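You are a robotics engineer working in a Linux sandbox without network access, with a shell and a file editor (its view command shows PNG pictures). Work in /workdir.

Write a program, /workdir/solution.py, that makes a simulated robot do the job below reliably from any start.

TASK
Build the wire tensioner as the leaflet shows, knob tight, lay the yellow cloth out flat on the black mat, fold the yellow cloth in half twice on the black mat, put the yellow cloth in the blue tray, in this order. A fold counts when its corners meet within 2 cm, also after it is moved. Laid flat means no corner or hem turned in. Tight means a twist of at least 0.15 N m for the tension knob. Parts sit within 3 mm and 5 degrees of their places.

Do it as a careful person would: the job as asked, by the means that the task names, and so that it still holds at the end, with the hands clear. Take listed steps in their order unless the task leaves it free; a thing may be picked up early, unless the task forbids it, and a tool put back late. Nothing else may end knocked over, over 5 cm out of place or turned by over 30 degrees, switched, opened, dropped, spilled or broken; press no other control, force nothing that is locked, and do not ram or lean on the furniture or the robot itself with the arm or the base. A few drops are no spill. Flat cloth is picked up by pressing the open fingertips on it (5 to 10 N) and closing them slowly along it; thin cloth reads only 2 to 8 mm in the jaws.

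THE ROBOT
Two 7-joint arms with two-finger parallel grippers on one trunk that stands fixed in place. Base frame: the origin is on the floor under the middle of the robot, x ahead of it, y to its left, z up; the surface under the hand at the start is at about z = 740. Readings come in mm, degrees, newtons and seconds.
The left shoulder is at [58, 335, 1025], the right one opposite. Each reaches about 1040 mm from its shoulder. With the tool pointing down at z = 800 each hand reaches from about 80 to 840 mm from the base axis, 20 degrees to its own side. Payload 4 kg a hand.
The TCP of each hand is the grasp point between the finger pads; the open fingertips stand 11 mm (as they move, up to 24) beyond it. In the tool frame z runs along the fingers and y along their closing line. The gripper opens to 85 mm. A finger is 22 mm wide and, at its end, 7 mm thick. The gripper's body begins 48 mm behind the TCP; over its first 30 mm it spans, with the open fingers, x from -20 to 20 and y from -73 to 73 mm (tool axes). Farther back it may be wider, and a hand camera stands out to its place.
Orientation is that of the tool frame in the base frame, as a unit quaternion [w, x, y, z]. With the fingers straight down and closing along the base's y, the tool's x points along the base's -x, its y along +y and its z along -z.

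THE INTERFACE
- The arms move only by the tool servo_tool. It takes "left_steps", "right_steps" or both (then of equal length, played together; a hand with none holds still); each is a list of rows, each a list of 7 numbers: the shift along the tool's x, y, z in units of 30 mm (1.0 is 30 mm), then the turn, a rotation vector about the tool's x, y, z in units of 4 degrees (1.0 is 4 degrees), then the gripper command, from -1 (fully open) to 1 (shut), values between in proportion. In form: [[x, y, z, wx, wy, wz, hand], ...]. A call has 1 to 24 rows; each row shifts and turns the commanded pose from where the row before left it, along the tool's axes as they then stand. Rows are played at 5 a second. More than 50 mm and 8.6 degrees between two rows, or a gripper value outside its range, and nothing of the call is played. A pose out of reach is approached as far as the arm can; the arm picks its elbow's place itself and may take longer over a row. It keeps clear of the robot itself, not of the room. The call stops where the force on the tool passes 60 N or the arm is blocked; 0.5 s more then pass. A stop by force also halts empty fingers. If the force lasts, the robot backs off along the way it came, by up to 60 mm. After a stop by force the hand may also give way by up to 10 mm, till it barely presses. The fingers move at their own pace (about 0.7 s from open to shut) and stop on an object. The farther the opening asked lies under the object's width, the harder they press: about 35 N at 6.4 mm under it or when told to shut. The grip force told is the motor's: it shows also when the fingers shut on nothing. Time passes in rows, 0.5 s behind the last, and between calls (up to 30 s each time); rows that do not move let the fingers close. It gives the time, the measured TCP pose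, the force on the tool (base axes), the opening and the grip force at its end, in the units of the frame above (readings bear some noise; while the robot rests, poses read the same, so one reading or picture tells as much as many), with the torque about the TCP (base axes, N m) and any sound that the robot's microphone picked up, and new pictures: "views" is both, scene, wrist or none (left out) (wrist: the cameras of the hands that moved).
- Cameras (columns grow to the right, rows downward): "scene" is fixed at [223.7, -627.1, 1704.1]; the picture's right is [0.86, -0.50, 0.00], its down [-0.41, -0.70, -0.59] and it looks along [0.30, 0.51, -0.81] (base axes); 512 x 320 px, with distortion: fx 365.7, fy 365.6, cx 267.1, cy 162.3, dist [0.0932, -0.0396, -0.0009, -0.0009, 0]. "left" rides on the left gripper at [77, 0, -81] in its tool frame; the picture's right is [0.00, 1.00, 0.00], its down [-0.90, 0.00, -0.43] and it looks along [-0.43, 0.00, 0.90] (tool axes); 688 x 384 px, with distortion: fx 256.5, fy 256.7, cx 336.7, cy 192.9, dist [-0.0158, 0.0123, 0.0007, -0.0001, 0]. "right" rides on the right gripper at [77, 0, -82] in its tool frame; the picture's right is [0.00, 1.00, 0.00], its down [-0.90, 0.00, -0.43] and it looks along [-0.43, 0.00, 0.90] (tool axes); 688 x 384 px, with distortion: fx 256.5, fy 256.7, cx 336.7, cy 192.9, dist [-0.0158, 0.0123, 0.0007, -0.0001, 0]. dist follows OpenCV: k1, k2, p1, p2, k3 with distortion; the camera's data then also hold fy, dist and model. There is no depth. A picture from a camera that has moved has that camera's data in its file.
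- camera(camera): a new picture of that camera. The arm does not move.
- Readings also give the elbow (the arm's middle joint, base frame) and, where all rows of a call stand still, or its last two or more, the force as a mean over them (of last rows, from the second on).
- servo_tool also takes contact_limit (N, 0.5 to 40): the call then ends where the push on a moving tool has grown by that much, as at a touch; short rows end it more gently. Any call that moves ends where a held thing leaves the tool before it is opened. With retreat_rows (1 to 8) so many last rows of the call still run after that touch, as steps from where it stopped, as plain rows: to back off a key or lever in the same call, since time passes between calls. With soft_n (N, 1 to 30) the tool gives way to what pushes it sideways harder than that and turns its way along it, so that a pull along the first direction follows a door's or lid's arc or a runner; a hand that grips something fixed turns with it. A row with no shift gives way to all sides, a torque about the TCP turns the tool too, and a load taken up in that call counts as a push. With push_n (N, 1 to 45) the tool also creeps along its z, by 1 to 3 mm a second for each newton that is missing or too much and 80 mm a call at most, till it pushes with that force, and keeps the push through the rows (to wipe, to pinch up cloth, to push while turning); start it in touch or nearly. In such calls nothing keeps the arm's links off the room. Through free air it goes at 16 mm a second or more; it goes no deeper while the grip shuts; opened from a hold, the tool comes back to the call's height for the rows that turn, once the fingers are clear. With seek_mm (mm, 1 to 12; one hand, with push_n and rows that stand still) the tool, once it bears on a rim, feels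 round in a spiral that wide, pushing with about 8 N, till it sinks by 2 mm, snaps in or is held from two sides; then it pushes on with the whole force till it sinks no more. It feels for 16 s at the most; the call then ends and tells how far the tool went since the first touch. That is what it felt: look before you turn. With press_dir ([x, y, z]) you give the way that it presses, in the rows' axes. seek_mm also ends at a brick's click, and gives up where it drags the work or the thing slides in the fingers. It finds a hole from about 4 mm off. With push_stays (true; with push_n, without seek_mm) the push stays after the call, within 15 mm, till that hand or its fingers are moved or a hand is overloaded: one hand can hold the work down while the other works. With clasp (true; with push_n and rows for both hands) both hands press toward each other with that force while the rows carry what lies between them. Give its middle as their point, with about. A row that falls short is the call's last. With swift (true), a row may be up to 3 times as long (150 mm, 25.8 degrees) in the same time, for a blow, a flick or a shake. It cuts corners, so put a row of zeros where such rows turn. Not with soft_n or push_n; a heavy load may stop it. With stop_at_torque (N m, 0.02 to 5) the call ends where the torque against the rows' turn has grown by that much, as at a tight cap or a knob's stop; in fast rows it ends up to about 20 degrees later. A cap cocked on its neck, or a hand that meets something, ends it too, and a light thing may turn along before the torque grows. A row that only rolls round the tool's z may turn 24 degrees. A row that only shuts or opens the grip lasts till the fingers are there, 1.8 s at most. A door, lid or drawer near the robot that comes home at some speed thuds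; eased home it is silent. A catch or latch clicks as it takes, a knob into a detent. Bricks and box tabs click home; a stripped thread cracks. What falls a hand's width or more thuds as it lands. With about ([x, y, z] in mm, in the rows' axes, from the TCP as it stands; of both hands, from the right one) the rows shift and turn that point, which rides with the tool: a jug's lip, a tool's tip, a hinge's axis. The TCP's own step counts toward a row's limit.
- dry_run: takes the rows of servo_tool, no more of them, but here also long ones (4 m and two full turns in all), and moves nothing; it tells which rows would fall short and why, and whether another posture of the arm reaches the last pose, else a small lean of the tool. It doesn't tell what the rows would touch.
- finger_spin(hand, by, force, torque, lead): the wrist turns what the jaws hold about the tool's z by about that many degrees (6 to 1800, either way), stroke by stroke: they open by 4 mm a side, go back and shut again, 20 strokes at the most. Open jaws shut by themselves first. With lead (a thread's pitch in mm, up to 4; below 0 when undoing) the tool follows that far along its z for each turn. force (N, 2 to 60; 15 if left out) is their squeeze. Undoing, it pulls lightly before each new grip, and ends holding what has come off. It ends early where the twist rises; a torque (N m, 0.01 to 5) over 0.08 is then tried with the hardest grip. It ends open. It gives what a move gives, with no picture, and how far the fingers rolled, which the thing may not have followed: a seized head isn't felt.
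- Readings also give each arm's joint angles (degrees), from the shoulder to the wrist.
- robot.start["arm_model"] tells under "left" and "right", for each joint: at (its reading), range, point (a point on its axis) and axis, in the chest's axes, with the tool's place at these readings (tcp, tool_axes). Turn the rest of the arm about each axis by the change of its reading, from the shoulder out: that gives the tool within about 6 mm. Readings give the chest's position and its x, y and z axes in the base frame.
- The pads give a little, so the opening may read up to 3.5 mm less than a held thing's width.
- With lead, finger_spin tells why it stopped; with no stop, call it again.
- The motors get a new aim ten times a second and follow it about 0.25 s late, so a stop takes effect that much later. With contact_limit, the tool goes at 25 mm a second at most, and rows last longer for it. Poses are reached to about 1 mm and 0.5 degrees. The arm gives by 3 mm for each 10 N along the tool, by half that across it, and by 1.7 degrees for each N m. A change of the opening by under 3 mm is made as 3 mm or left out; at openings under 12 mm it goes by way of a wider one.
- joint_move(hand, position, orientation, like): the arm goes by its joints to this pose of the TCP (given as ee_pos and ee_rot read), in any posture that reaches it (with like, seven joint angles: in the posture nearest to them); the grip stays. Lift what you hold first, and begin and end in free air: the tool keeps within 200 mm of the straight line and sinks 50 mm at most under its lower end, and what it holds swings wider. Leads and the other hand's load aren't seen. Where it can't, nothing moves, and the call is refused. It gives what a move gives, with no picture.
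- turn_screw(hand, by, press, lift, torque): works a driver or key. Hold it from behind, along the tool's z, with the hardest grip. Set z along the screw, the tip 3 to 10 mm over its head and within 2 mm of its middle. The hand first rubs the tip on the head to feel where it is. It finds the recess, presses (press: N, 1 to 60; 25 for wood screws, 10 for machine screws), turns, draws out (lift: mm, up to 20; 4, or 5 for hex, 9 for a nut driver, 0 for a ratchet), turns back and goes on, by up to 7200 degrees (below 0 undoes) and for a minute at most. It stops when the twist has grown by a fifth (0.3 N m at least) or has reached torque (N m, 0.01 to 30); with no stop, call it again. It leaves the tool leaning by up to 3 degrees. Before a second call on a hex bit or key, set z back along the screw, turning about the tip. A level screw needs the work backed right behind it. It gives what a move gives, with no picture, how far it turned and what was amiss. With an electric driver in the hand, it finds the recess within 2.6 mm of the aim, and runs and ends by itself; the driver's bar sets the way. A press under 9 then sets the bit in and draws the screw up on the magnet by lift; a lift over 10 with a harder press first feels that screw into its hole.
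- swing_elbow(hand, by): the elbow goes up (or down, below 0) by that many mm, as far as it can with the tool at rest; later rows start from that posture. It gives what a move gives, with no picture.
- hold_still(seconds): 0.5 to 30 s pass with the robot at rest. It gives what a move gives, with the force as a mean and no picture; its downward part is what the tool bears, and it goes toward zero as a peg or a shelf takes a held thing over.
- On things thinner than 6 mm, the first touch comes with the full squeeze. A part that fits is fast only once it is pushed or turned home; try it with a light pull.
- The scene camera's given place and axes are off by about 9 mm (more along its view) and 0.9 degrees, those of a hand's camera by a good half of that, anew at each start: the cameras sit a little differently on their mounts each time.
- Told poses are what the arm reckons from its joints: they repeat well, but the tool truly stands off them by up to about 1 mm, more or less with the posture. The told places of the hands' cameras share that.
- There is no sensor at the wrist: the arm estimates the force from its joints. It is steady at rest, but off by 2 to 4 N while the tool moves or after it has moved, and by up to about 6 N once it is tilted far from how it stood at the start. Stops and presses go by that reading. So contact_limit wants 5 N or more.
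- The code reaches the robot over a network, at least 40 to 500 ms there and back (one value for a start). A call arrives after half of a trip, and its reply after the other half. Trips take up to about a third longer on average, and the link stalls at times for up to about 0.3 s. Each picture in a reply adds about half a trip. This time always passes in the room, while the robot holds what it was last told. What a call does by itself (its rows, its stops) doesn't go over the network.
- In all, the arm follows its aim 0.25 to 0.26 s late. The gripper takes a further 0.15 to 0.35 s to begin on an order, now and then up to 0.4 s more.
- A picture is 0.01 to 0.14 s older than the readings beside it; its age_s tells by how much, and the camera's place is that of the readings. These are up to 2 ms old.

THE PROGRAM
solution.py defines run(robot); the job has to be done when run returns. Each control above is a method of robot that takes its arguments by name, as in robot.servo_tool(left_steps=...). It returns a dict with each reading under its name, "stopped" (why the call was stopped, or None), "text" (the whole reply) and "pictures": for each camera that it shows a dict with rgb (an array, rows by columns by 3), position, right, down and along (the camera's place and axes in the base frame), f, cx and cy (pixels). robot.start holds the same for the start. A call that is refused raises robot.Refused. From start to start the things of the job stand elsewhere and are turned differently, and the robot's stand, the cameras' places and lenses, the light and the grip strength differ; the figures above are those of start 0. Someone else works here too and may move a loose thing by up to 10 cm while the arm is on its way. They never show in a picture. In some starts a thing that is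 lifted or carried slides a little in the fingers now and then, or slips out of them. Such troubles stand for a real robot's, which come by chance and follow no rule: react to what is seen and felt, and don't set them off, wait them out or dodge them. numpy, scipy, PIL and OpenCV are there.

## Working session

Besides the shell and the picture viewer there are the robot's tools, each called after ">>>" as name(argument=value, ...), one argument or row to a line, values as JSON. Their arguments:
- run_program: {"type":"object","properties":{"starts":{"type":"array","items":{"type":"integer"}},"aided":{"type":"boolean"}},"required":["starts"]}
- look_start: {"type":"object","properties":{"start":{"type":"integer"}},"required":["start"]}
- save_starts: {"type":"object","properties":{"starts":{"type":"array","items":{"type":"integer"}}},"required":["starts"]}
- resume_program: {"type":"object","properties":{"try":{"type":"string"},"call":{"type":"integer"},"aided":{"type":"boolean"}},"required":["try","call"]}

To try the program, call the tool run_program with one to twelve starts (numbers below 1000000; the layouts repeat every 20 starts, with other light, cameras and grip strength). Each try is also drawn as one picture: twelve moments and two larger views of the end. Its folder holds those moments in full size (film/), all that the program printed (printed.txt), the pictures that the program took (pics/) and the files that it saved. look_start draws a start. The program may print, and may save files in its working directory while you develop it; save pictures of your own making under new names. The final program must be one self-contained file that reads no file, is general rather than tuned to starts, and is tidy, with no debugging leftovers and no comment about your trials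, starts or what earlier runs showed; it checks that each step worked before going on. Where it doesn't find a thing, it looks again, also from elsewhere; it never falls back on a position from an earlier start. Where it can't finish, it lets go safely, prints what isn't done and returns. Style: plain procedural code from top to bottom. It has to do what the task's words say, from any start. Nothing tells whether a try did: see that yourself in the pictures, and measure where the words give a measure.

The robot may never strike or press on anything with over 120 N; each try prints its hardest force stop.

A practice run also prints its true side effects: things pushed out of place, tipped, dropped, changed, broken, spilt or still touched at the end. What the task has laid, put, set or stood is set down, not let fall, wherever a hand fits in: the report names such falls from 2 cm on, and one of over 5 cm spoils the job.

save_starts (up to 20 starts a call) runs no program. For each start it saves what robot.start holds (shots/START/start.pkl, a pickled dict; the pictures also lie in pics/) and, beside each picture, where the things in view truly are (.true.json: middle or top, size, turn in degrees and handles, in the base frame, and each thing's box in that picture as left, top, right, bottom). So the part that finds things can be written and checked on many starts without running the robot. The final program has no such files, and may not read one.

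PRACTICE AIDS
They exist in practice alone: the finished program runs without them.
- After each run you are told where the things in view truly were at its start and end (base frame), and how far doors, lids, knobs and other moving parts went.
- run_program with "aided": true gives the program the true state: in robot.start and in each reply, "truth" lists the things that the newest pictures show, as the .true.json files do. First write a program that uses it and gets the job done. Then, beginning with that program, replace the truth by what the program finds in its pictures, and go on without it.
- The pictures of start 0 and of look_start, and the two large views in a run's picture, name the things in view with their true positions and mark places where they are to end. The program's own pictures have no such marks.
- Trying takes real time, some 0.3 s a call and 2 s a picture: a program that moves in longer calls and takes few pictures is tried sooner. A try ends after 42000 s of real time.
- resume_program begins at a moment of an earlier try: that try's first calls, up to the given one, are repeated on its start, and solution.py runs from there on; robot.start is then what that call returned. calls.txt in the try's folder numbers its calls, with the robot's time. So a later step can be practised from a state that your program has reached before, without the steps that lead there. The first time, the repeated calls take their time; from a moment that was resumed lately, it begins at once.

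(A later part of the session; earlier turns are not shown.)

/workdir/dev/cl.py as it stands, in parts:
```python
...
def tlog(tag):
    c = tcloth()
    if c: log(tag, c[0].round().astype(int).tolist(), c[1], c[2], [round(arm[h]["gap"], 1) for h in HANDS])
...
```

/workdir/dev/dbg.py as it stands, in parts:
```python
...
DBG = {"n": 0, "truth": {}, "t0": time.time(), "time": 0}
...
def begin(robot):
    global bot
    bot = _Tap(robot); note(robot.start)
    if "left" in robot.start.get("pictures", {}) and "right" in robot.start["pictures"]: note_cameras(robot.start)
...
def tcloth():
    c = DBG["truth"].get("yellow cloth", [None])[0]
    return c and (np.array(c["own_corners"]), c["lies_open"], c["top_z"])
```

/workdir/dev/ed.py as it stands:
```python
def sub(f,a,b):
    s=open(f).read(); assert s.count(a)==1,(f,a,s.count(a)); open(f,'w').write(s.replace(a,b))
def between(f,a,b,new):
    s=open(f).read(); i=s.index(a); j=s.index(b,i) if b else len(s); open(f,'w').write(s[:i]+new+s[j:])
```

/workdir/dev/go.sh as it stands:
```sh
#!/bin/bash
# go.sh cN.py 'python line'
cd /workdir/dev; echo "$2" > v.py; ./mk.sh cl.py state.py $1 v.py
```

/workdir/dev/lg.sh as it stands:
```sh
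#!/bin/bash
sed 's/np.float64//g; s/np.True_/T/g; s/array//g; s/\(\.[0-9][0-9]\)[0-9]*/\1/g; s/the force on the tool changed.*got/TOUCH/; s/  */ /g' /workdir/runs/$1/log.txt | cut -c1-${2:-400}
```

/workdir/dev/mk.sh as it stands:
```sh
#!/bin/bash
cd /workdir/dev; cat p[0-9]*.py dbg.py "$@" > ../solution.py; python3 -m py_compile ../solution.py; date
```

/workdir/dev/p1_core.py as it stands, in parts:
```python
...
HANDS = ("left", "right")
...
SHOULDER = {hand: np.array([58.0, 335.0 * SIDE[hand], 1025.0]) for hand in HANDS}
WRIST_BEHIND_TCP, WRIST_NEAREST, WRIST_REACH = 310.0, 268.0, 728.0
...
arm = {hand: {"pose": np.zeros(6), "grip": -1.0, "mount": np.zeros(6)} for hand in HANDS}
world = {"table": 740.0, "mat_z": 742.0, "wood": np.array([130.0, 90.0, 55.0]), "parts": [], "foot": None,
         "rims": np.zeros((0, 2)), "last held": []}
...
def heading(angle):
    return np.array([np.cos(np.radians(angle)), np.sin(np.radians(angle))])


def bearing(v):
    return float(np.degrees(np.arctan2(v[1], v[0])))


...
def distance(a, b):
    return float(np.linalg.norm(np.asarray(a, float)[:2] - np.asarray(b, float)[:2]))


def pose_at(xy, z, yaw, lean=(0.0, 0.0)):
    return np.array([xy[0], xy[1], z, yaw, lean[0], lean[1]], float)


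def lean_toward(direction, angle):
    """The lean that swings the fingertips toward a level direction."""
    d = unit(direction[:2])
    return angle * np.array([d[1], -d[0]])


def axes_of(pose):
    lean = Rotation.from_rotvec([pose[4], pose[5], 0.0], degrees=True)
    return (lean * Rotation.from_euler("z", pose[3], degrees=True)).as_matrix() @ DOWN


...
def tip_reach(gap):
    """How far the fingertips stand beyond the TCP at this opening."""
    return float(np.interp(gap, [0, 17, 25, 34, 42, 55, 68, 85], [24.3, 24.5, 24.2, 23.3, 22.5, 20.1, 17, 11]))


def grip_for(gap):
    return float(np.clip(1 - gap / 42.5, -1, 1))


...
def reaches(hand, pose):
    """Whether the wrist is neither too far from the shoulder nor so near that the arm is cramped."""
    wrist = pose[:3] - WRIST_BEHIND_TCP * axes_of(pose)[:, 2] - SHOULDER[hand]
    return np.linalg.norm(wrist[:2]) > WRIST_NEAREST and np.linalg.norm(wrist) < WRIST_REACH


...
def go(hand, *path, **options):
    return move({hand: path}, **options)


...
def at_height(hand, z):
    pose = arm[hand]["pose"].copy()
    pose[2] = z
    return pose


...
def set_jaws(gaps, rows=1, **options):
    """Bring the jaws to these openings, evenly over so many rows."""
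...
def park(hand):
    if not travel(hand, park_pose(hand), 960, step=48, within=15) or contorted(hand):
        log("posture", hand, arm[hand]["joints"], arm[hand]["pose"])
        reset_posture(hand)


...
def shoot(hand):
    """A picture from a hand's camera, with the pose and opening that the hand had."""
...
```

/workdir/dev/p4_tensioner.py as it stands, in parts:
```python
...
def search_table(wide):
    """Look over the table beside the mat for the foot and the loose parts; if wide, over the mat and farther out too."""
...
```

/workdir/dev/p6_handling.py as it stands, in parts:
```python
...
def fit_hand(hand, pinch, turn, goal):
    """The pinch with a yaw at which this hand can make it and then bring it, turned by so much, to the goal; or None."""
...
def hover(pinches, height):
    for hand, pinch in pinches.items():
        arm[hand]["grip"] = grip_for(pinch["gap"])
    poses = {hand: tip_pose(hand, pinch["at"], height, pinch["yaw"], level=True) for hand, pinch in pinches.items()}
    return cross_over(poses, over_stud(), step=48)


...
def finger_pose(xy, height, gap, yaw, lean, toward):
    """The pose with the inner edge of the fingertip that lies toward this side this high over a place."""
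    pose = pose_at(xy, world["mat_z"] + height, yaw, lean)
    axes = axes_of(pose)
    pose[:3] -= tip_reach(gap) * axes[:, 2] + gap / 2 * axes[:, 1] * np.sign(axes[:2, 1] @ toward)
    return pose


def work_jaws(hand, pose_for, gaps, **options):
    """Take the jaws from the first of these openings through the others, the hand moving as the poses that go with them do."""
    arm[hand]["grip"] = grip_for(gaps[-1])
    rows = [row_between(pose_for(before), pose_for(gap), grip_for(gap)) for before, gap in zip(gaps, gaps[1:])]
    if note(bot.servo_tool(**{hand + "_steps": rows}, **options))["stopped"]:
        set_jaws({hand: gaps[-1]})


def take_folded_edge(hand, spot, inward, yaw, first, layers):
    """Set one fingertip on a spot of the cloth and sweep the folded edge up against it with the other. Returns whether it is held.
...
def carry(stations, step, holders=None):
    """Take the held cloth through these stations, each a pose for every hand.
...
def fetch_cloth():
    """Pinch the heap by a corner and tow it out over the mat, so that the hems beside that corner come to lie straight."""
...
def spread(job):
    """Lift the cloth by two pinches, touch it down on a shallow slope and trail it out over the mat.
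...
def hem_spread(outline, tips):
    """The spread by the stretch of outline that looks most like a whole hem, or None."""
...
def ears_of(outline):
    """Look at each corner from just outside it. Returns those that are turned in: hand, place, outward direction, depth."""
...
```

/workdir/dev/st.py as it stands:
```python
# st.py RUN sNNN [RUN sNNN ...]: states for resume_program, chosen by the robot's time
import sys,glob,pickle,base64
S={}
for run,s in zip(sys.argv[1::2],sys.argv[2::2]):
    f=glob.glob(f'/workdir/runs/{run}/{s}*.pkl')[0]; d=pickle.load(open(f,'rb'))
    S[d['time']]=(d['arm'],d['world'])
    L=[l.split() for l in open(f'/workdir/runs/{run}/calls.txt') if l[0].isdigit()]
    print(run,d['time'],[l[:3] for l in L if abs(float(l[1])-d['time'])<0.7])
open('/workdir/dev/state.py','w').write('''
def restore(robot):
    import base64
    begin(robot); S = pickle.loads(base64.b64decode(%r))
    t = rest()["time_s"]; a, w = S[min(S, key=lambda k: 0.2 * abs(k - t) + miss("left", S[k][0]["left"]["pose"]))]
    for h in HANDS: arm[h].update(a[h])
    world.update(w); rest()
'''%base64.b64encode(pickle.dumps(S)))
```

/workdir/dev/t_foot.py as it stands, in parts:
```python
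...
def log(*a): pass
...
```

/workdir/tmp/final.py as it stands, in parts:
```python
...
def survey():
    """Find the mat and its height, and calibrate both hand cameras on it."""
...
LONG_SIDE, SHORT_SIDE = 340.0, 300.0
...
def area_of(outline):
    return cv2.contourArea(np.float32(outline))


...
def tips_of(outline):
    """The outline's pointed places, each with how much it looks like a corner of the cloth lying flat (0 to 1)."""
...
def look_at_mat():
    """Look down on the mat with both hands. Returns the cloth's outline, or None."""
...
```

```bash
cd /workdir/dev; python3 - <<'E'
from ed import *
between('p1_core.py','def reaches','# ---------------------------------------------------------------- motion','''def reaches(hand, pose, nearest=WRIST_NEAREST):
    """Whether the wrist is neither too far from the shoulder nor so near that the arm is cramped."""
    wrist = pose[:3] - WRIST_BEHIND_TCP * axes_of(pose)[:, 2] - SHOULDER[hand]
    return np.linalg.norm(wrist[:2]) > nearest and np.linalg.norm(wrist) < WRIST_REACH


def tip_pose(hand, xy, height, yaw, level=False, lean=(0.0, 0.0)):
    """The pose that holds the shut fingertips this high over the mat, pointing down or leaning as little as the reach asks.

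    If level, the tool leans only about its closing line, so that both fingertips stay equally high."""
    near = distance(xy, SHOULDER[hand]) < WRIST_NEAREST
    toward = (xy[:2] - SHOULDER[hand][:2]) * (-1 if near else 1)
    if level:
        toward = heading(yaw) * np.copysign(1, heading(yaw) @ toward)
    for angle in range(0, 26 if level else 56, 2):
        pose = pose_at(xy, world["mat_z"] + height + 0.18 * angle + 0.14 * np.hypot(*lean), yaw, lean_toward(toward, angle) + lean)
        pose[:3] -= tip_reach(0) * axes_of(pose)[:, 2]
        if reaches(hand, pose, WRIST_NEAREST * near):
            break
    return pose


''')
E
python3 st.py 105_start106 s072 105_start108 s084 105_start109 s079;  ./lg.sh 105_start106 120 | grep -E "s7[0-4]\]"; ./lg.sh 105_start108 120 | grep -E "s8[2-6]\]"
cat > c45.py <<'E'
def snap(hand, tag):
    shoot(hand, tag); c = tcloth()
    if c:
        t = c[0][DBG["own"]]; tip = arm[hand]["pose"][:3] + 24.3 * axes_of(arm[hand]["pose"])[:, 2]; o = DBG["out"]
        f = lambda p: [round(float((p[:2] - DBG["hinge"]) @ o)), round(float((p[:2] - DBG["hinge"]) @ [-o[1], o[0]])), round(float(p[2] - 742))]
        log(tag, "corner", f(t), "hand", f(tip), "gap", arm[hand]["gap"], "opp", f(c[0][DBG["own"] - 2])[:2], c[1])
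def name_ear(hinge, outward):
    t = tcloth()[0]; DBG.update(own=int(np.argmin([distance(hinge, q) for q in t])), hinge=hinge, out=outward)
def watched(hand, hinge, outward, depth):
    name_ear(hinge, outward)
    pinch = fit_hand(hand, {"at": hinge, "line": bearing(outward), "gap": 56}, 0, hinge - 135 * outward)
    park(HANDS[hand == "left"]); hover({hand: pinch}, 40); yaw = pinch["yaw"]; snap(hand, "hover")
    def along(*stations):
        return carry([{hand: tip_pose(hand, hinge - back * outward, height, yaw, lean=lean_toward(outward, lean))} for back, height, lean in stations], 10)
    def let_fall(toward):
        work_jaws(hand, lambda gap: finger_pose(hinge, 0, gap, yaw, arm[hand]["pose"][4:], -toward), [0, 15, 30, 45, 45]); snap(hand, "opened")
        go(hand, at_height(hand, arm[hand]["pose"][2] + 35), step=10); snap(hand, "risen")
    take_folded_edge(hand, hinge - (depth + 10) * outward, -outward, yaw, depth + 24, 1); snap(hand, "taken")
    along((depth + 25, 30, 0)); snap(hand, "up"); along((depth + 54, 36, 0), (depth + 98, 8, 0)); snap(hand, "in")
    let_fall(-outward)
    spot = hinge - (2 * depth + 109) * outward
    arm[hand]["grip"] = grip_for(56)
    go(hand, tip_pose(hand, spot, 40, yaw, level=True)); go(hand, tip_pose(hand, spot, 5, yaw, level=True), step=8, within=0.8); snap(hand, "down")
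    for g in (35, 18, 0): set_jaws({hand: g}, 4); snap(hand, "g%d" % g)
    along((110, 35, 0), (55, 45, 0)); snap(hand, "back"); along((8, 20, 0), (0, 4, 0)); snap(hand, "landed")
    let_fall(outward)
def run(robot):
    restore(robot)
    outline = look_at_mat(); tlog("VIEW")
    for ear in ears_of(outline): watched(*ear)
    outline = look_at_mat(); tlog("VIEW")
E
./go.sh c45.py 'V=0'
```

```text
105_start106 618.6 [['324', '618.6', 's'], ['325', '619.0', 's']]
105_start108 624.0 [['383', '624.0', 's'], ['384', '624.1', 's'], ['385', '624.2', 's']]
105_start109 635.4 [['343', '635.4', 's'], ['344', '635.7', 's']]
[584|944|s71] VIEW [[623, 291, 743], [409, 133, 743], [563, -88, 768], [630, 138, 743]] 0.6 777.0 [85.3, 85.3]
[584|945|s71] choice 0.57 0 0.72 True (True, 53, (-1.0), 340.0, False)
[595|958|s71] pinched [('left', 2.5, ([586., 248., 768., 131., 0., -1.])), ('right', 3.2, ([465., 154., 768., -64., 0., 
[603|980|s71] taut 76 95 152 [((-0.9), 2.5), ((-1.3), 2.5)]
[603|980|s71] span 295 340.0 340.0
[619|1021|s73] VIEW [[383, 256, 743], [378, -24, 743], [710, -43, 745], [671, 221, 743]] 0.98 756.0 [85.3, 85.0]
[619|1021|s73] true open 0.98 top 14 short [20, 7, 33, 50]
[619|1021|s73] flat? [ 7.3 4.7 38.7 20.1] False 10.6 0.95 [(2.9), (3.1), (0.6), (3.3)]
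[622|1023|s74] corner 2 own 3 missing 11.6 in 27 z 0
[621|1081|s82] VIEW [[595, -106, 744], [322, -78, 743], [306, 236, 743], [595, 225, 743]] 0.99 753.0 [85.1, 85.1]
[621|1081|s82] true open 0.99 top 11 short [26, 26, 11, 9]
[621|1081|s82] flat? [21.5 9.1 10.1 6.8] False 7.1 0.95 [(0.5), (2.9), (3.0), (4.5)]
[624|1083|s83] corner 2 own 3 missing 1.4 in -1 z 0
[627|1086|s86] corner 0 own 1 missing 13.8 in 12 z 0
[642|1101|s86] nip 0.0
[652|1117|s86] edge 2.4
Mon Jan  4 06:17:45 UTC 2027
```

```bash
cd /workdir/dev; cat > c46.py <<'E'
def run(robot):
    begin(robot); survey(); search_table(False); park("right"); log("BUILT")
    fetch_cloth()
    for _ in range(3):
        outline = look_at_mat(); tlog("VIEW")
        share = area_of(outline) / LONG_SIDE / SHORT_SIDE
        if share > 0.87:
            for ear in ears_of(outline):
                watched(*ear); outline = look_at_mat(); tlog("VIEW")
            break
        job = hem_spread(outline, tips_of(outline))
        if not job: break
        log("choice", share, 0, job["score"], (True, job["turn"], job["ridges"]))
        spread(job)
    for hand in HANDS: park(hand)
E
./mk.sh cl.py c45.py c46.py
```

```text
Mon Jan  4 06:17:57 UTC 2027
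```

>>> run_program(
  starts=[102,106,109,97,93,86,81,104],
  aided=true,
)

```text
start 102: the program crashed; ended at 112 s after 57 calls; force stops 0; side effects: none; picture: runs/107_start102/film.png
truly, at the start (base frame, mm): tensioner foot middle [730.0, -352.0, 791.0], turned -84.0 degrees; pressure disc middle [565.0, -306.0, 744.0], turned -170.0 degrees; felt pad middle [549.0, -450.0, 745.0], turned -151.0 degrees; felt pad middle [720.0, -216.0, 745.0], turned -149.0 degrees; pressure disc middle [447.0, -293.0, 744.0], turned -89.0 degrees; buffer sleeve middle [615.0, -361.0, 751.0], turned -172.0 degrees; thrust collar middle [632.0, -200.0, 744.0], turned -26.0 degrees; tension knob middle [371.0, -294.0, 748.0], turned -21.0 degrees; yellow cloth middle [722.0, 377.0, 760.0], its own corners [[750.0, 453.0, 781.0], [636.0, 443.0, 745.0], [669.0, 293.0, 776.0], [785.0, 308.0, 745.0]], 25% lying open; black mat top [545.0, 50.0, 742.0], turned -90.0 degrees; tray top [473.0, 447.0, 744.0], turned -84.0 degrees
truly, at the end (base frame, mm): tensioner foot middle [730.0, -352.0, 791.0], turned -84.0 degrees; pressure disc middle [565.0, -306.0, 744.0], turned -170.0 degrees; felt pad middle [549.0, -450.0, 745.0], turned -151.0 degrees; felt pad middle [720.0, -216.0, 745.0], turned -149.0 degrees; pressure disc middle [447.0, -293.0, 744.0], turned -89.0 degrees; buffer sleeve middle [615.0, -361.0, 751.0], turned -172.0 degrees; thrust collar middle [632.0, -200.0, 744.0], turned -26.0 degrees; tension knob middle [371.0, -294.0, 748.0], turned -21.0 degrees; yellow cloth middle [721.0, 378.0, 759.0], its own corners [[750.0, 453.0, 781.0], [634.0, 443.0, 745.0], [659.0, 303.0, 763.0], [782.0, 306.0, 745.0]], 24% lying open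; black mat top [545.0, 50.0, 742.0], turned -90.0 degrees; tray top [473.0, 447.0, 744.0], turned -84.0 degrees; white tub middle [718.0, 376.0, 760.0], turned -79.0 degrees; blue tray middle [473.0, 447.0, 752.0], turned -84.0 degrees
Traceback (most recent call last):
  File "solution.py", line 2448, in run
    share = area_of(outline) / LONG_SIDE / SHORT_SIDE
            ~~~~~~~^^^^^^^^^
  File "solution.py", line 1128, in area_of
    return cv2.contourArea(np.float32(outline))
           ~~~~~~~~~~~~~~~^^^^^^^^^^^^^^^^^^^^^
cv2.error: OpenCV(4.12.0) :-1: error: (-5:Bad argument) in function 'contourArea'
> Overload resolution failed:
>  - contour is not a numpy array, neither a scalar
>  - Expected Ptr<cv::UMat> for argument 'contour'

start 106: the program ran to its end; ended at 283 s after 121 calls; force stops 0; side effects: none; picture: runs/107_start106/film.png
truly, at the start (base frame, mm): tensioner foot middle [398.0, -208.0, 791.0], turned -16.0 degrees; pressure disc middle [503.0, -188.0, 744.0], turned 84.0 degrees; felt pad middle [689.0, -308.0, 745.0], turned 39.0 degrees; felt pad middle [696.0, -168.0, 745.0], turned -150.0 degrees; pressure disc middle [487.0, -310.0, 744.0], turned 32.0 degrees; buffer sleeve middle [622.0, -183.0, 751.0], turned 45.0 degrees; thrust collar middle [594.0, -267.0, 744.0], turned -107.0 degrees; tension knob middle [392.0, -325.0, 748.0], turned 127.0 degrees; yellow cloth middle [707.0, 457.0, 760.0], its own corners [[756.0, 522.0, 781.0], [644.0, 546.0, 745.0], [632.0, 393.0, 776.0], [748.0, 373.0, 745.0]], 24% lying open; black mat top [545.0, 100.0, 742.0], turned -90.0 degrees; tray top [474.0, 465.0, 744.0], turned -96.0 degrees; blue tray middle [474.0, 465.0, 752.0], turned -96.0 degrees
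truly, at the end (base frame, mm): tensioner foot middle [398.0, -208.0, 791.0], turned -16.0 degrees; pressure disc middle [503.0, -188.0, 744.0], turned 84.0 degrees; felt pad middle [689.0, -308.0, 745.0], turned 39.0 degrees; felt pad middle [696.0, -168.0, 745.0], turned -150.0 degrees; pressure disc middle [487.0, -310.0, 744.0], turned 32.0 degrees; buffer sleeve middle [622.0, -183.0, 751.0], turned 45.0 degrees; thrust collar middle [594.0, -267.0, 744.0], turned -107.0 degrees; tension knob middle [392.0, -325.0, 748.0], turned 127.0 degrees; yellow cloth middle [565.0, 112.0, 744.0], its own corners [[400.0, 266.0, 743.0], [400.0, -32.0, 743.0], [726.0, -35.0, 749.0], [725.0, 259.0, 746.0]], 98% lying open; black mat top [545.0, 100.0, 742.0], turned -90.0 degrees; tray top [474.0, 465.0, 744.0], turned -96.0 degrees; blue tray middle [474.0, 465.0, 752.0], turned -96.0 degrees; white tub middle [695.0, 451.0, 760.0], turned -97.0 degrees

start 109: the program ran to its end; ended at 265 s after 108 calls; force stops 0; side effects: none; picture: runs/107_start109/film.png
truly, at the start (base frame, mm): tensioner foot middle [307.0, -328.0, 793.0], turned -114.0 degrees; pressure disc middle [574.0, -379.0, 744.0], turned -83.0 degrees; felt pad middle [567.0, -441.0, 745.0], turned 128.0 degrees; felt pad middle [344.0, -442.0, 745.0], turned 28.0 degrees; pressure disc middle [482.0, -363.0, 744.0], turned -120.0 degrees; buffer sleeve middle [570.0, -521.0, 751.0], turned -25.0 degrees; thrust collar middle [432.0, -520.0, 744.0], turned 115.0 degrees; tension knob middle [344.0, -547.0, 748.0], turned 75.0 degrees; yellow cloth middle [635.0, 286.0, 760.0], its own corners [[691.0, 345.0, 781.0], [583.0, 381.0, 745.0], [553.0, 231.0, 776.0],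 [666.0, 198.0, 745.0]], 24% lying open; black mat top [445.0, -50.0, 742.0], turned -90.0 degrees; tray top [368.0, 315.0, 744.0], turned -93.0 degrees; blue tray middle [368.0, 315.0, 752.0], turned -93.0 degrees
truly, at the end (base frame, mm): tensioner foot middle [307.0, -328.0, 793.0], turned -114.0 degrees; pressure disc middle [574.0, -379.0, 744.0], turned -83.0 degrees; felt pad middle [567.0, -441.0, 745.0], turned 128.0 degrees; felt pad middle [344.0, -442.0, 745.0], turned 28.0 degrees; pressure disc middle [482.0, -363.0, 744.0], turned -120.0 degrees; buffer sleeve middle [570.0, -521.0, 751.0], turned -25.0 degrees; thrust collar middle [432.0, -520.0, 744.0], turned 115.0 degrees; tension knob middle [344.0, -547.0, 748.0], turned 75.0 degrees; yellow cloth middle [433.0, 5.0, 745.0], its own corners [[607.0, -143.0, 743.0], [597.0, 149.0, 743.0], [301.0, 148.0, 743.0], [330.0, -91.0, 744.0]], 94% lying open; black mat top [445.0, -50.0, 742.0], turned -90.0 degrees; tray top [368.0, 315.0, 744.0], turned -93.0 degrees; blue tray middle [368.0, 315.0, 752.0], turned -93.0 degrees; white tub middle [633.0, 286.0, 760.0], turned -103.0 degrees

start 97: the program ran to its end; ended at 219 s after 98 calls; force stops 0; side effects: none; picture: runs/107_start97/film.png
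truly, at the start (base frame, mm): tensioner foot middle [304.0, -254.0, 793.0], turned -117.0 degrees; pressure disc middle [509.0, -240.0, 744.0], turned 166.0 degrees; felt pad middle [461.0, -403.0, 745.0], turned 151.0 degrees; felt pad middle [374.0, -502.0, 745.0], turned 114.0 degrees; pressure disc middle [359.0, -368.0, 744.0], turned 151.0 degrees; buffer sleeve middle [528.0, -341.0, 751.0], turned -96.0 degrees; thrust collar middle [570.0, -413.0, 744.0], turned -173.0 degrees; tension knob middle [478.0, -315.0, 748.0], turned -139.0 degrees; yellow cloth middle [632.0, 329.0, 760.0], its own corners [[674.0, 398.0, 781.0], [561.0, 411.0, 745.0], [564.0, 257.0, 776.0], [681.0, 249.0, 745.0]], 24% lying open; black mat top [445.0, 0.0, 742.0], turned -90.0 degrees; tray top [356.0, 356.0, 744.0], turned -87.0 degrees; white tub middle [631.0, 330.0, 760.0], turned -90.0 degrees; blue tray middle [356.0, 356.0, 752.0], turned -87.0 degrees; tensioner leaflet middle [795.0, -451.0, 873.0], turned -83.0 degrees
truly, at the end (base frame, mm): tensioner foot middle [304.0, -254.0, 793.0], turned -117.0 degrees; pressure disc middle [509.0, -240.0, 744.0], turned 166.0 degrees; felt pad middle [461.0, -403.0, 745.0], turned 151.0 degrees; felt pad middle [374.0, -502.0, 745.0], turned 114.0 degrees; pressure disc middle [359.0, -368.0, 744.0], turned 151.0 degrees; buffer sleeve middle [528.0, -341.0, 751.0], turned -96.0 degrees; thrust collar middle [570.0, -413.0, 744.0], turned -173.0 degrees; tension knob middle [478.0, -315.0, 748.0], turned -139.0 degrees; yellow cloth middle [469.0, 24.0, 745.0], its own corners [[299.0, 175.0, 743.0], [308.0, -119.0, 744.0], [630.0, -121.0, 745.0], [568.0, 156.0, 744.0]], 94% lying open; black mat top [445.0, 0.0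, 742.0], turned -90.0 degrees; tray top [356.0, 356.0, 744.0], turned -87.0 degrees; blue tray middle [356.0, 356.0, 752.0], turned -87.0 degrees; white tub middle [630.0, 330.0, 760.0], turned -90.0 degrees

start 93: the program ran to its end; ended at 115 s after 59 calls; force stops 0; side effects: none; picture: runs/107_start93/film.png
truly, at the start (base frame, mm): tensioner foot middle [551.0, -276.0, 791.0], turned 122.0 degrees; pressure disc middle [424.0, -169.0, 744.0], turned 81.0 degrees; felt pad middle [355.0, -140.0, 745.0], turned -130.0 degrees; felt pad middle [510.0, -389.0, 745.0], turned 39.0 degrees; pressure disc middle [271.0, -157.0, 744.0], turned 4.0 degrees; buffer sleeve middle [372.0, -198.0, 751.0], turned 7.0 degrees; thrust collar middle [437.0, -300.0, 744.0], turned -31.0 degrees; tension knob middle [420.0, -361.0, 748.0], turned -113.0 degrees; yellow cloth middle [720.0, 406.0, 760.0], its own corners [[746.0, 483.0, 781.0], [632.0, 470.0, 745.0], [669.0, 321.0, 776.0], [785.0, 339.0, 745.0]], 24% lying open; black mat top [445.0, 100.0, 742.0], turned -90.0 degrees; tray top [371.0, 449.0, 744.0], turned -98.0 degrees; blue tray middle [371.0, 449.0, 752.0], turned -98.0 degrees; tensioner leaflet middle [780.0, -209.0, 873.0], turned -99.0 degrees; white tub middle [719.0, 406.0, 760.0], turned -77.0 degrees
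truly, at the end (base frame, mm): tensioner foot middle [551.0, -276.0, 791.0], turned 122.0 degrees; pressure disc middle [424.0, -169.0, 744.0], turned 81.0 degrees; felt pad middle [355.0, -140.0, 745.0], turned -130.0 degrees; felt pad middle [510.0, -389.0, 745.0], turned 39.0 degrees; pressure disc middle [271.0, -157.0, 744.0], turned 4.0 degrees; buffer sleeve middle [372.0, -198.0, 751.0], turned 7.0 degrees; thrust collar middle [437.0, -300.0, 744.0], turned -31.0 degrees; tension knob middle [420.0, -361.0, 748.0], turned -113.0 degrees; yellow cloth middle [722.0, 407.0, 759.0], its own corners [[747.0, 483.0, 781.0], [632.0, 470.0, 745.0], [665.0, 321.0, 762.0], [786.0, 339.0, 745.0]], 24% lying open; black mat top [445.0, 100.0, 742.0], turned -90.0 degrees; tray top [371.0, 449.0, 744.0], turned -98.0 degrees; blue tray middle [371.0, 449.0, 752.0], turned -98.0 degrees

start 86: the program ran to its end; ended at 233 s after 100 calls; force stops 0; side effects: none; picture: runs/107_start86/film.png
truly, at the start (base frame, mm): tensioner foot middle [398.0, -208.0, 791.0], turned -16.0 degrees; pressure disc middle [503.0, -188.0, 744.0], turned 84.0 degrees; felt pad middle [689.0, -308.0, 745.0], turned 39.0 degrees; felt pad middle [696.0, -168.0, 745.0], turned -150.0 degrees; pressure disc middle [487.0, -310.0, 744.0], turned 32.0 degrees; buffer sleeve middle [622.0, -183.0, 751.0], turned 45.0 degrees; thrust collar middle [594.0, -267.0, 744.0], turned -107.0 degrees; tension knob middle [392.0, -325.0, 748.0], turned 127.0 degrees; yellow cloth middle [707.0, 457.0, 760.0], its own corners [[756.0, 522.0, 781.0], [644.0, 546.0, 745.0], [632.0, 393.0, 776.0], [748.0, 373.0, 745.0]], 24% lying open; black mat top [545.0, 100.0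, 742.0], turned -90.0 degrees; tray top [474.0, 465.0, 744.0], turned -96.0 degrees; blue tray middle [474.0, 465.0, 752.0], turned -96.0 degrees; white tub middle [706.0, 458.0, 760.0], turned -95.0 degrees
truly, at the end (base frame, mm): tensioner foot middle [398.0, -208.0, 791.0], turned -16.0 degrees; pressure disc middle [503.0, -188.0, 744.0], turned 84.0 degrees; felt pad middle [689.0, -308.0, 745.0], turned 39.0 degrees; pressure disc middle [487.0, -310.0, 744.0], turned 32.0 degrees; thrust collar middle [594.0, -267.0, 744.0], turned -107.0 degrees; tension knob middle [392.0, -325.0, 748.0], turned 127.0 degrees; yellow cloth middle [547.0, 113.0, 744.0], its own corners [[689.0, 287.0, 743.0], [404.0, 282.0, 743.0], [404.0, -53.0, 743.0], [693.0, -50.0, 743.0]], 99% lying open; black mat top [545.0, 100.0, 742.0], turned -90.0 degrees; tray top [474.0, 465.0, 744.0], turned -96.0 degrees; blue tray middle [474.0, 465.0, 752.0], turned -96.0 degrees; white tub middle [703.0, 458.0, 760.0], turned -96.0 degrees

start 81: the program ran to its end; ended at 262 s after 117 calls; force stops 0; side effects: none; picture: runs/107_start81/film.png
truly, at the start (base frame, mm): tensioner foot middle [402.0, -233.0, 791.0], turned -157.0 degrees; pressure disc middle [393.0, -350.0, 744.0], turned 137.0 degrees; felt pad middle [288.0, -354.0, 745.0], turned 46.0 degrees; felt pad middle [550.0, -394.0, 745.0], turned 79.0 degrees; pressure disc middle [550.0, -464.0, 744.0], turned 156.0 degrees; buffer sleeve middle [527.0, -237.0, 751.0], turned 157.0 degrees; thrust collar middle [288.0, -413.0, 744.0], turned -134.0 degrees; tension knob middle [431.0, -470.0, 748.0], turned 67.0 degrees; yellow cloth middle [593.0, 425.0, 760.0], its own corners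 [[636.0, 494.0, 781.0], [523.0, 507.0, 745.0], [524.0, 354.0, 776.0], [641.0, 344.0, 745.0]], 24% lying open; black mat top [445.0, 50.0, 742.0], turned -90.0 degrees; tray top [377.0, 417.0, 744.0], turned -89.0 degrees; tensioner leaflet middle [781.0, -292.0, 873.0], turned -92.0 degrees; blue tray middle [377.0, 417.0, 752.0], turned -89.0 degrees
truly, at the end (base frame, mm): tensioner foot middle [402.0, -233.0, 791.0], turned -157.0 degrees; pressure disc middle [393.0, -350.0, 744.0], turned 137.0 degrees; felt pad middle [288.0, -354.0, 745.0], turned 46.0 degrees; felt pad middle [550.0, -394.0, 745.0], turned 79.0 degrees; pressure disc middle [550.0, -464.0, 744.0], turned 156.0 degrees; buffer sleeve middle [527.0, -237.0, 751.0], turned 157.0 degrees; thrust collar middle [288.0, -413.0, 744.0], turned -134.0 degrees; tension knob middle [431.0, -470.0, 748.0], turned 67.0 degrees; yellow cloth middle [449.0, 68.0, 744.0], its own corners [[306.0, -111.0, 747.0], [590.0, -83.0, 743.0], [596.0, 237.0, 745.0], [295.0, 221.0, 743.0]], 97% lying open; black mat top [445.0, 50.0, 742.0], turned -90.0 degrees; tray top [377.0, 417.0, 744.0], turned -89.0 degrees; blue tray middle [377.0, 417.0, 752.0], turned -89.0 degrees; white tub middle [599.0, 451.0, 760.0], turned -92.0 degrees

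start 104: the program ran to its end; ended at 267 s after 149 calls; force stops 0; side effects: none; picture: runs/107_start104/film.png
truly, at the start (base frame, mm): tensioner foot middle [450.0, -151.0, 793.0], turned -47.0 degrees; pressure disc middle [615.0, -355.0, 744.0], turned 159.0 degrees; felt pad middle [322.0, -369.0, 745.0], turned 55.0 degrees; felt pad middle [251.0, -208.0, 745.0], turned -72.0 degrees; pressure disc middle [372.0, -280.0, 744.0], turned -3.0 degrees; buffer sleeve middle [503.0, -319.0, 751.0], turned 49.0 degrees; thrust collar middle [314.0, -231.0, 744.0], turned -3.0 degrees; tension knob middle [620.0, -211.0, 748.0], turned 51.0 degrees; yellow cloth middle [699.0, 408.0, 760.0], its own corners [[774.0, 438.0, 781.0], [691.0, 517.0, 745.0], [601.0, 392.0, 776.0], [690.0, 315.0, 745.0]], 25% lying open; black mat top [445.0, 100.0, 742.0], turned -90.0 degrees; tray top [350.0, 457.0, 744.0], turned -91.0 degrees; white tub middle [699.0, 410.0, 760.0], turned -127.0 degrees; blue tray middle [350.0, 457.0, 752.0], turned -91.0 degrees
truly, at the end (base frame, mm): tensioner foot middle [450.0, -151.0, 793.0], turned -47.0 degrees; pressure disc middle [615.0, -355.0, 744.0], turned 159.0 degrees; felt pad middle [322.0, -369.0, 745.0], turned 55.0 degrees; felt pad middle [251.0, -208.0, 745.0], turned -72.0 degrees; pressure disc middle [372.0, -280.0, 744.0], turned -3.0 degrees; buffer sleeve middle [503.0, -319.0, 751.0], turned 49.0 degrees; thrust collar middle [314.0, -231.0, 744.0], turned -3.0 degrees; tension knob middle [620.0, -211.0, 748.0], turned 51.0 degrees; yellow cloth middle [458.0, 95.0, 746.0], its own corners [[402.0, 140.0, 752.0], [286.0, -38.0, 743.0], [624.0, -35.0, 743.0], [597.0, 260.0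, 743.0]], 87% lying open; black mat top [445.0, 100.0, 742.0], turned -90.0 degrees; tray top [350.0, 457.0, 744.0], turned -91.0 degrees; blue tray middle [350.0, 457.0, 752.0], turned -91.0 degrees; white tub middle [699.0, 410.0, 760.0], turned -127.0 degrees
```

```bash
cd /workdir/dev; ls; wc -l p*.py; cat mk.sh; cat strip.py
```

```text
bb.py
bs.sh
c1.py
c10.py
c11.py
c12.py
c13.py
c14.py
c15.py
c16.py
c17.py
c18.py
c19.py
c2.py
c20.py
c21.py
c22.py
c23.py
c24.py
c25.py
c26.py
c27.py
c28.py
c29.py
c3.py
c30.py
c31.py
c32.py
c33.py
c34.py
c35.py
c36.py
c37.py
c38.py
c39.py
c4.py
c40.py
c41.py
c42.py
c43.py
c44.py
c45.py
c46.py
c5.py
c6.py
c7.py
c8.py
c9.py
cl.py
cm.py
cr.py
cu.py
cv.py
cz.py
dbg.py
e1.py
e2.py
e3.py
e4.py
e5.py
e6.py
e7.py
e8.py
e9.py
ear.py
ed.py
endpics.py
ep.py
er.py
et.py
f2pics.py
first.py
full.py
fv.py
go.sh
grip.py
ih.py
last.sh
layouts.pkl
lg.sh
lib0.py
lq.sh
mk.sh
mont.py
mv.py
oc.py
off.py
old
outl.pkl
p1_core.py
p2_survey.py
p3_parts.py
p4_tensioner.py
p5_cloth.py
p6_handling.py
p7_fold.py
p8_job.py
pk.py
rep.py
room.py
sh.py
shd.py
sm.py
st.py
state.py
state_packets.py
stg.py
stg2.py
stk.py
strip.py
t1.py
t_cloth.py
t_foot.py
t_parts.py
t_tips.py
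tr.py
trays.py
tv.py
v.py
vw.py
vw2.py
zc.py
zk.py
zs.py
   391 p1_core.py
   152 p2_survey.py
   158 p3_parts.py
   394 p4_tensioner.py
   145 p5_cloth.py
   547 p6_handling.py
   448 p7_fold.py
    82 p8_job.py
    18 pk.py
  2335 total
#!/bin/bash
cd /workdir/dev; cat p[0-9]*.py dbg.py "$@" > ../solution.py; python3 -m py_compile ../solution.py; date
# strip.py [out]: the production file, without any debugging statement
import ast, glob, sys, re
DEBUG = {"log", "tlog", "tsee", "tlayers", "name_layers", "peek", "both", "begin", "shoot", "closeups", "tear"}
src = "".join(open(f).read() for f in sorted(glob.glob("/workdir/dev/p[0-9]*.py")))
def debug(n):
    if isinstance(n, ast.Expr) and isinstance(n.value, ast.Call) and getattr(n.value.func, "id", None) in DEBUG: return True
    return isinstance(n, ast.If) and all(map(debug, n.body + n.orelse))
drop = set()
for n in ast.walk(ast.parse(src)):
    if isinstance(n, ast.stmt) and debug(n): drop |= set(range(n.lineno, n.end_lineno + 1))
out = "".join(l for k, l in enumerate(src.splitlines(True), 1) if k not in drop)
tree = ast.parse(out)
import builtins
loads = [n.id for n in ast.walk(tree) if isinstance(n, ast.Name) and isinstance(n.ctx, ast.Load)]
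defs = {n.name for n in ast.walk(tree) if isinstance(n, (ast.FunctionDef, ast.ClassDef))} | {n.id for n in ast.walk(tree) if isinstance(n, ast.Name) and isinstance(n.ctx, ast.Store)}
args = {n.arg for n in ast.walk(tree) if isinstance(n, ast.arg)} | {(a.asname or a.name) for n in ast.walk(tree) if isinstance(n, (ast.Import, ast.ImportFrom)) for a in n.names} | {n.name for n in ast.walk(tree) if isinstance(n, ast.ExceptHandler)}
print("undefined:", sorted(set(loads) - defs - args - set(dir(builtins))))
print("unused:", sorted(defs - set(loads) - {"run", "_"}))
for f in ast.walk(tree):
    if isinstance(f, ast.FunctionDef):
        used = {n.id for n in ast.walk(f) if isinstance(n, ast.Name) and isinstance(n.ctx, ast.Load)}
        own = {a.arg for a in f.args.args} | {n.id for n in ast.walk(f) if isinstance(n, ast.Name) and isinstance(n.ctx, ast.Store)}
        if own - used - {"_", "bot"}: print("unused in", f.name, own - used - {"_", "bot"})
print("long lines:", [k for k, l in enumerate(out.splitlines(), 1) if len(l) > 135], "lines", out.count("\n"))
open(sys.argv[1] if len(sys.argv) > 1 else "/workdir/tmp/final.py", "w").write(out)
```

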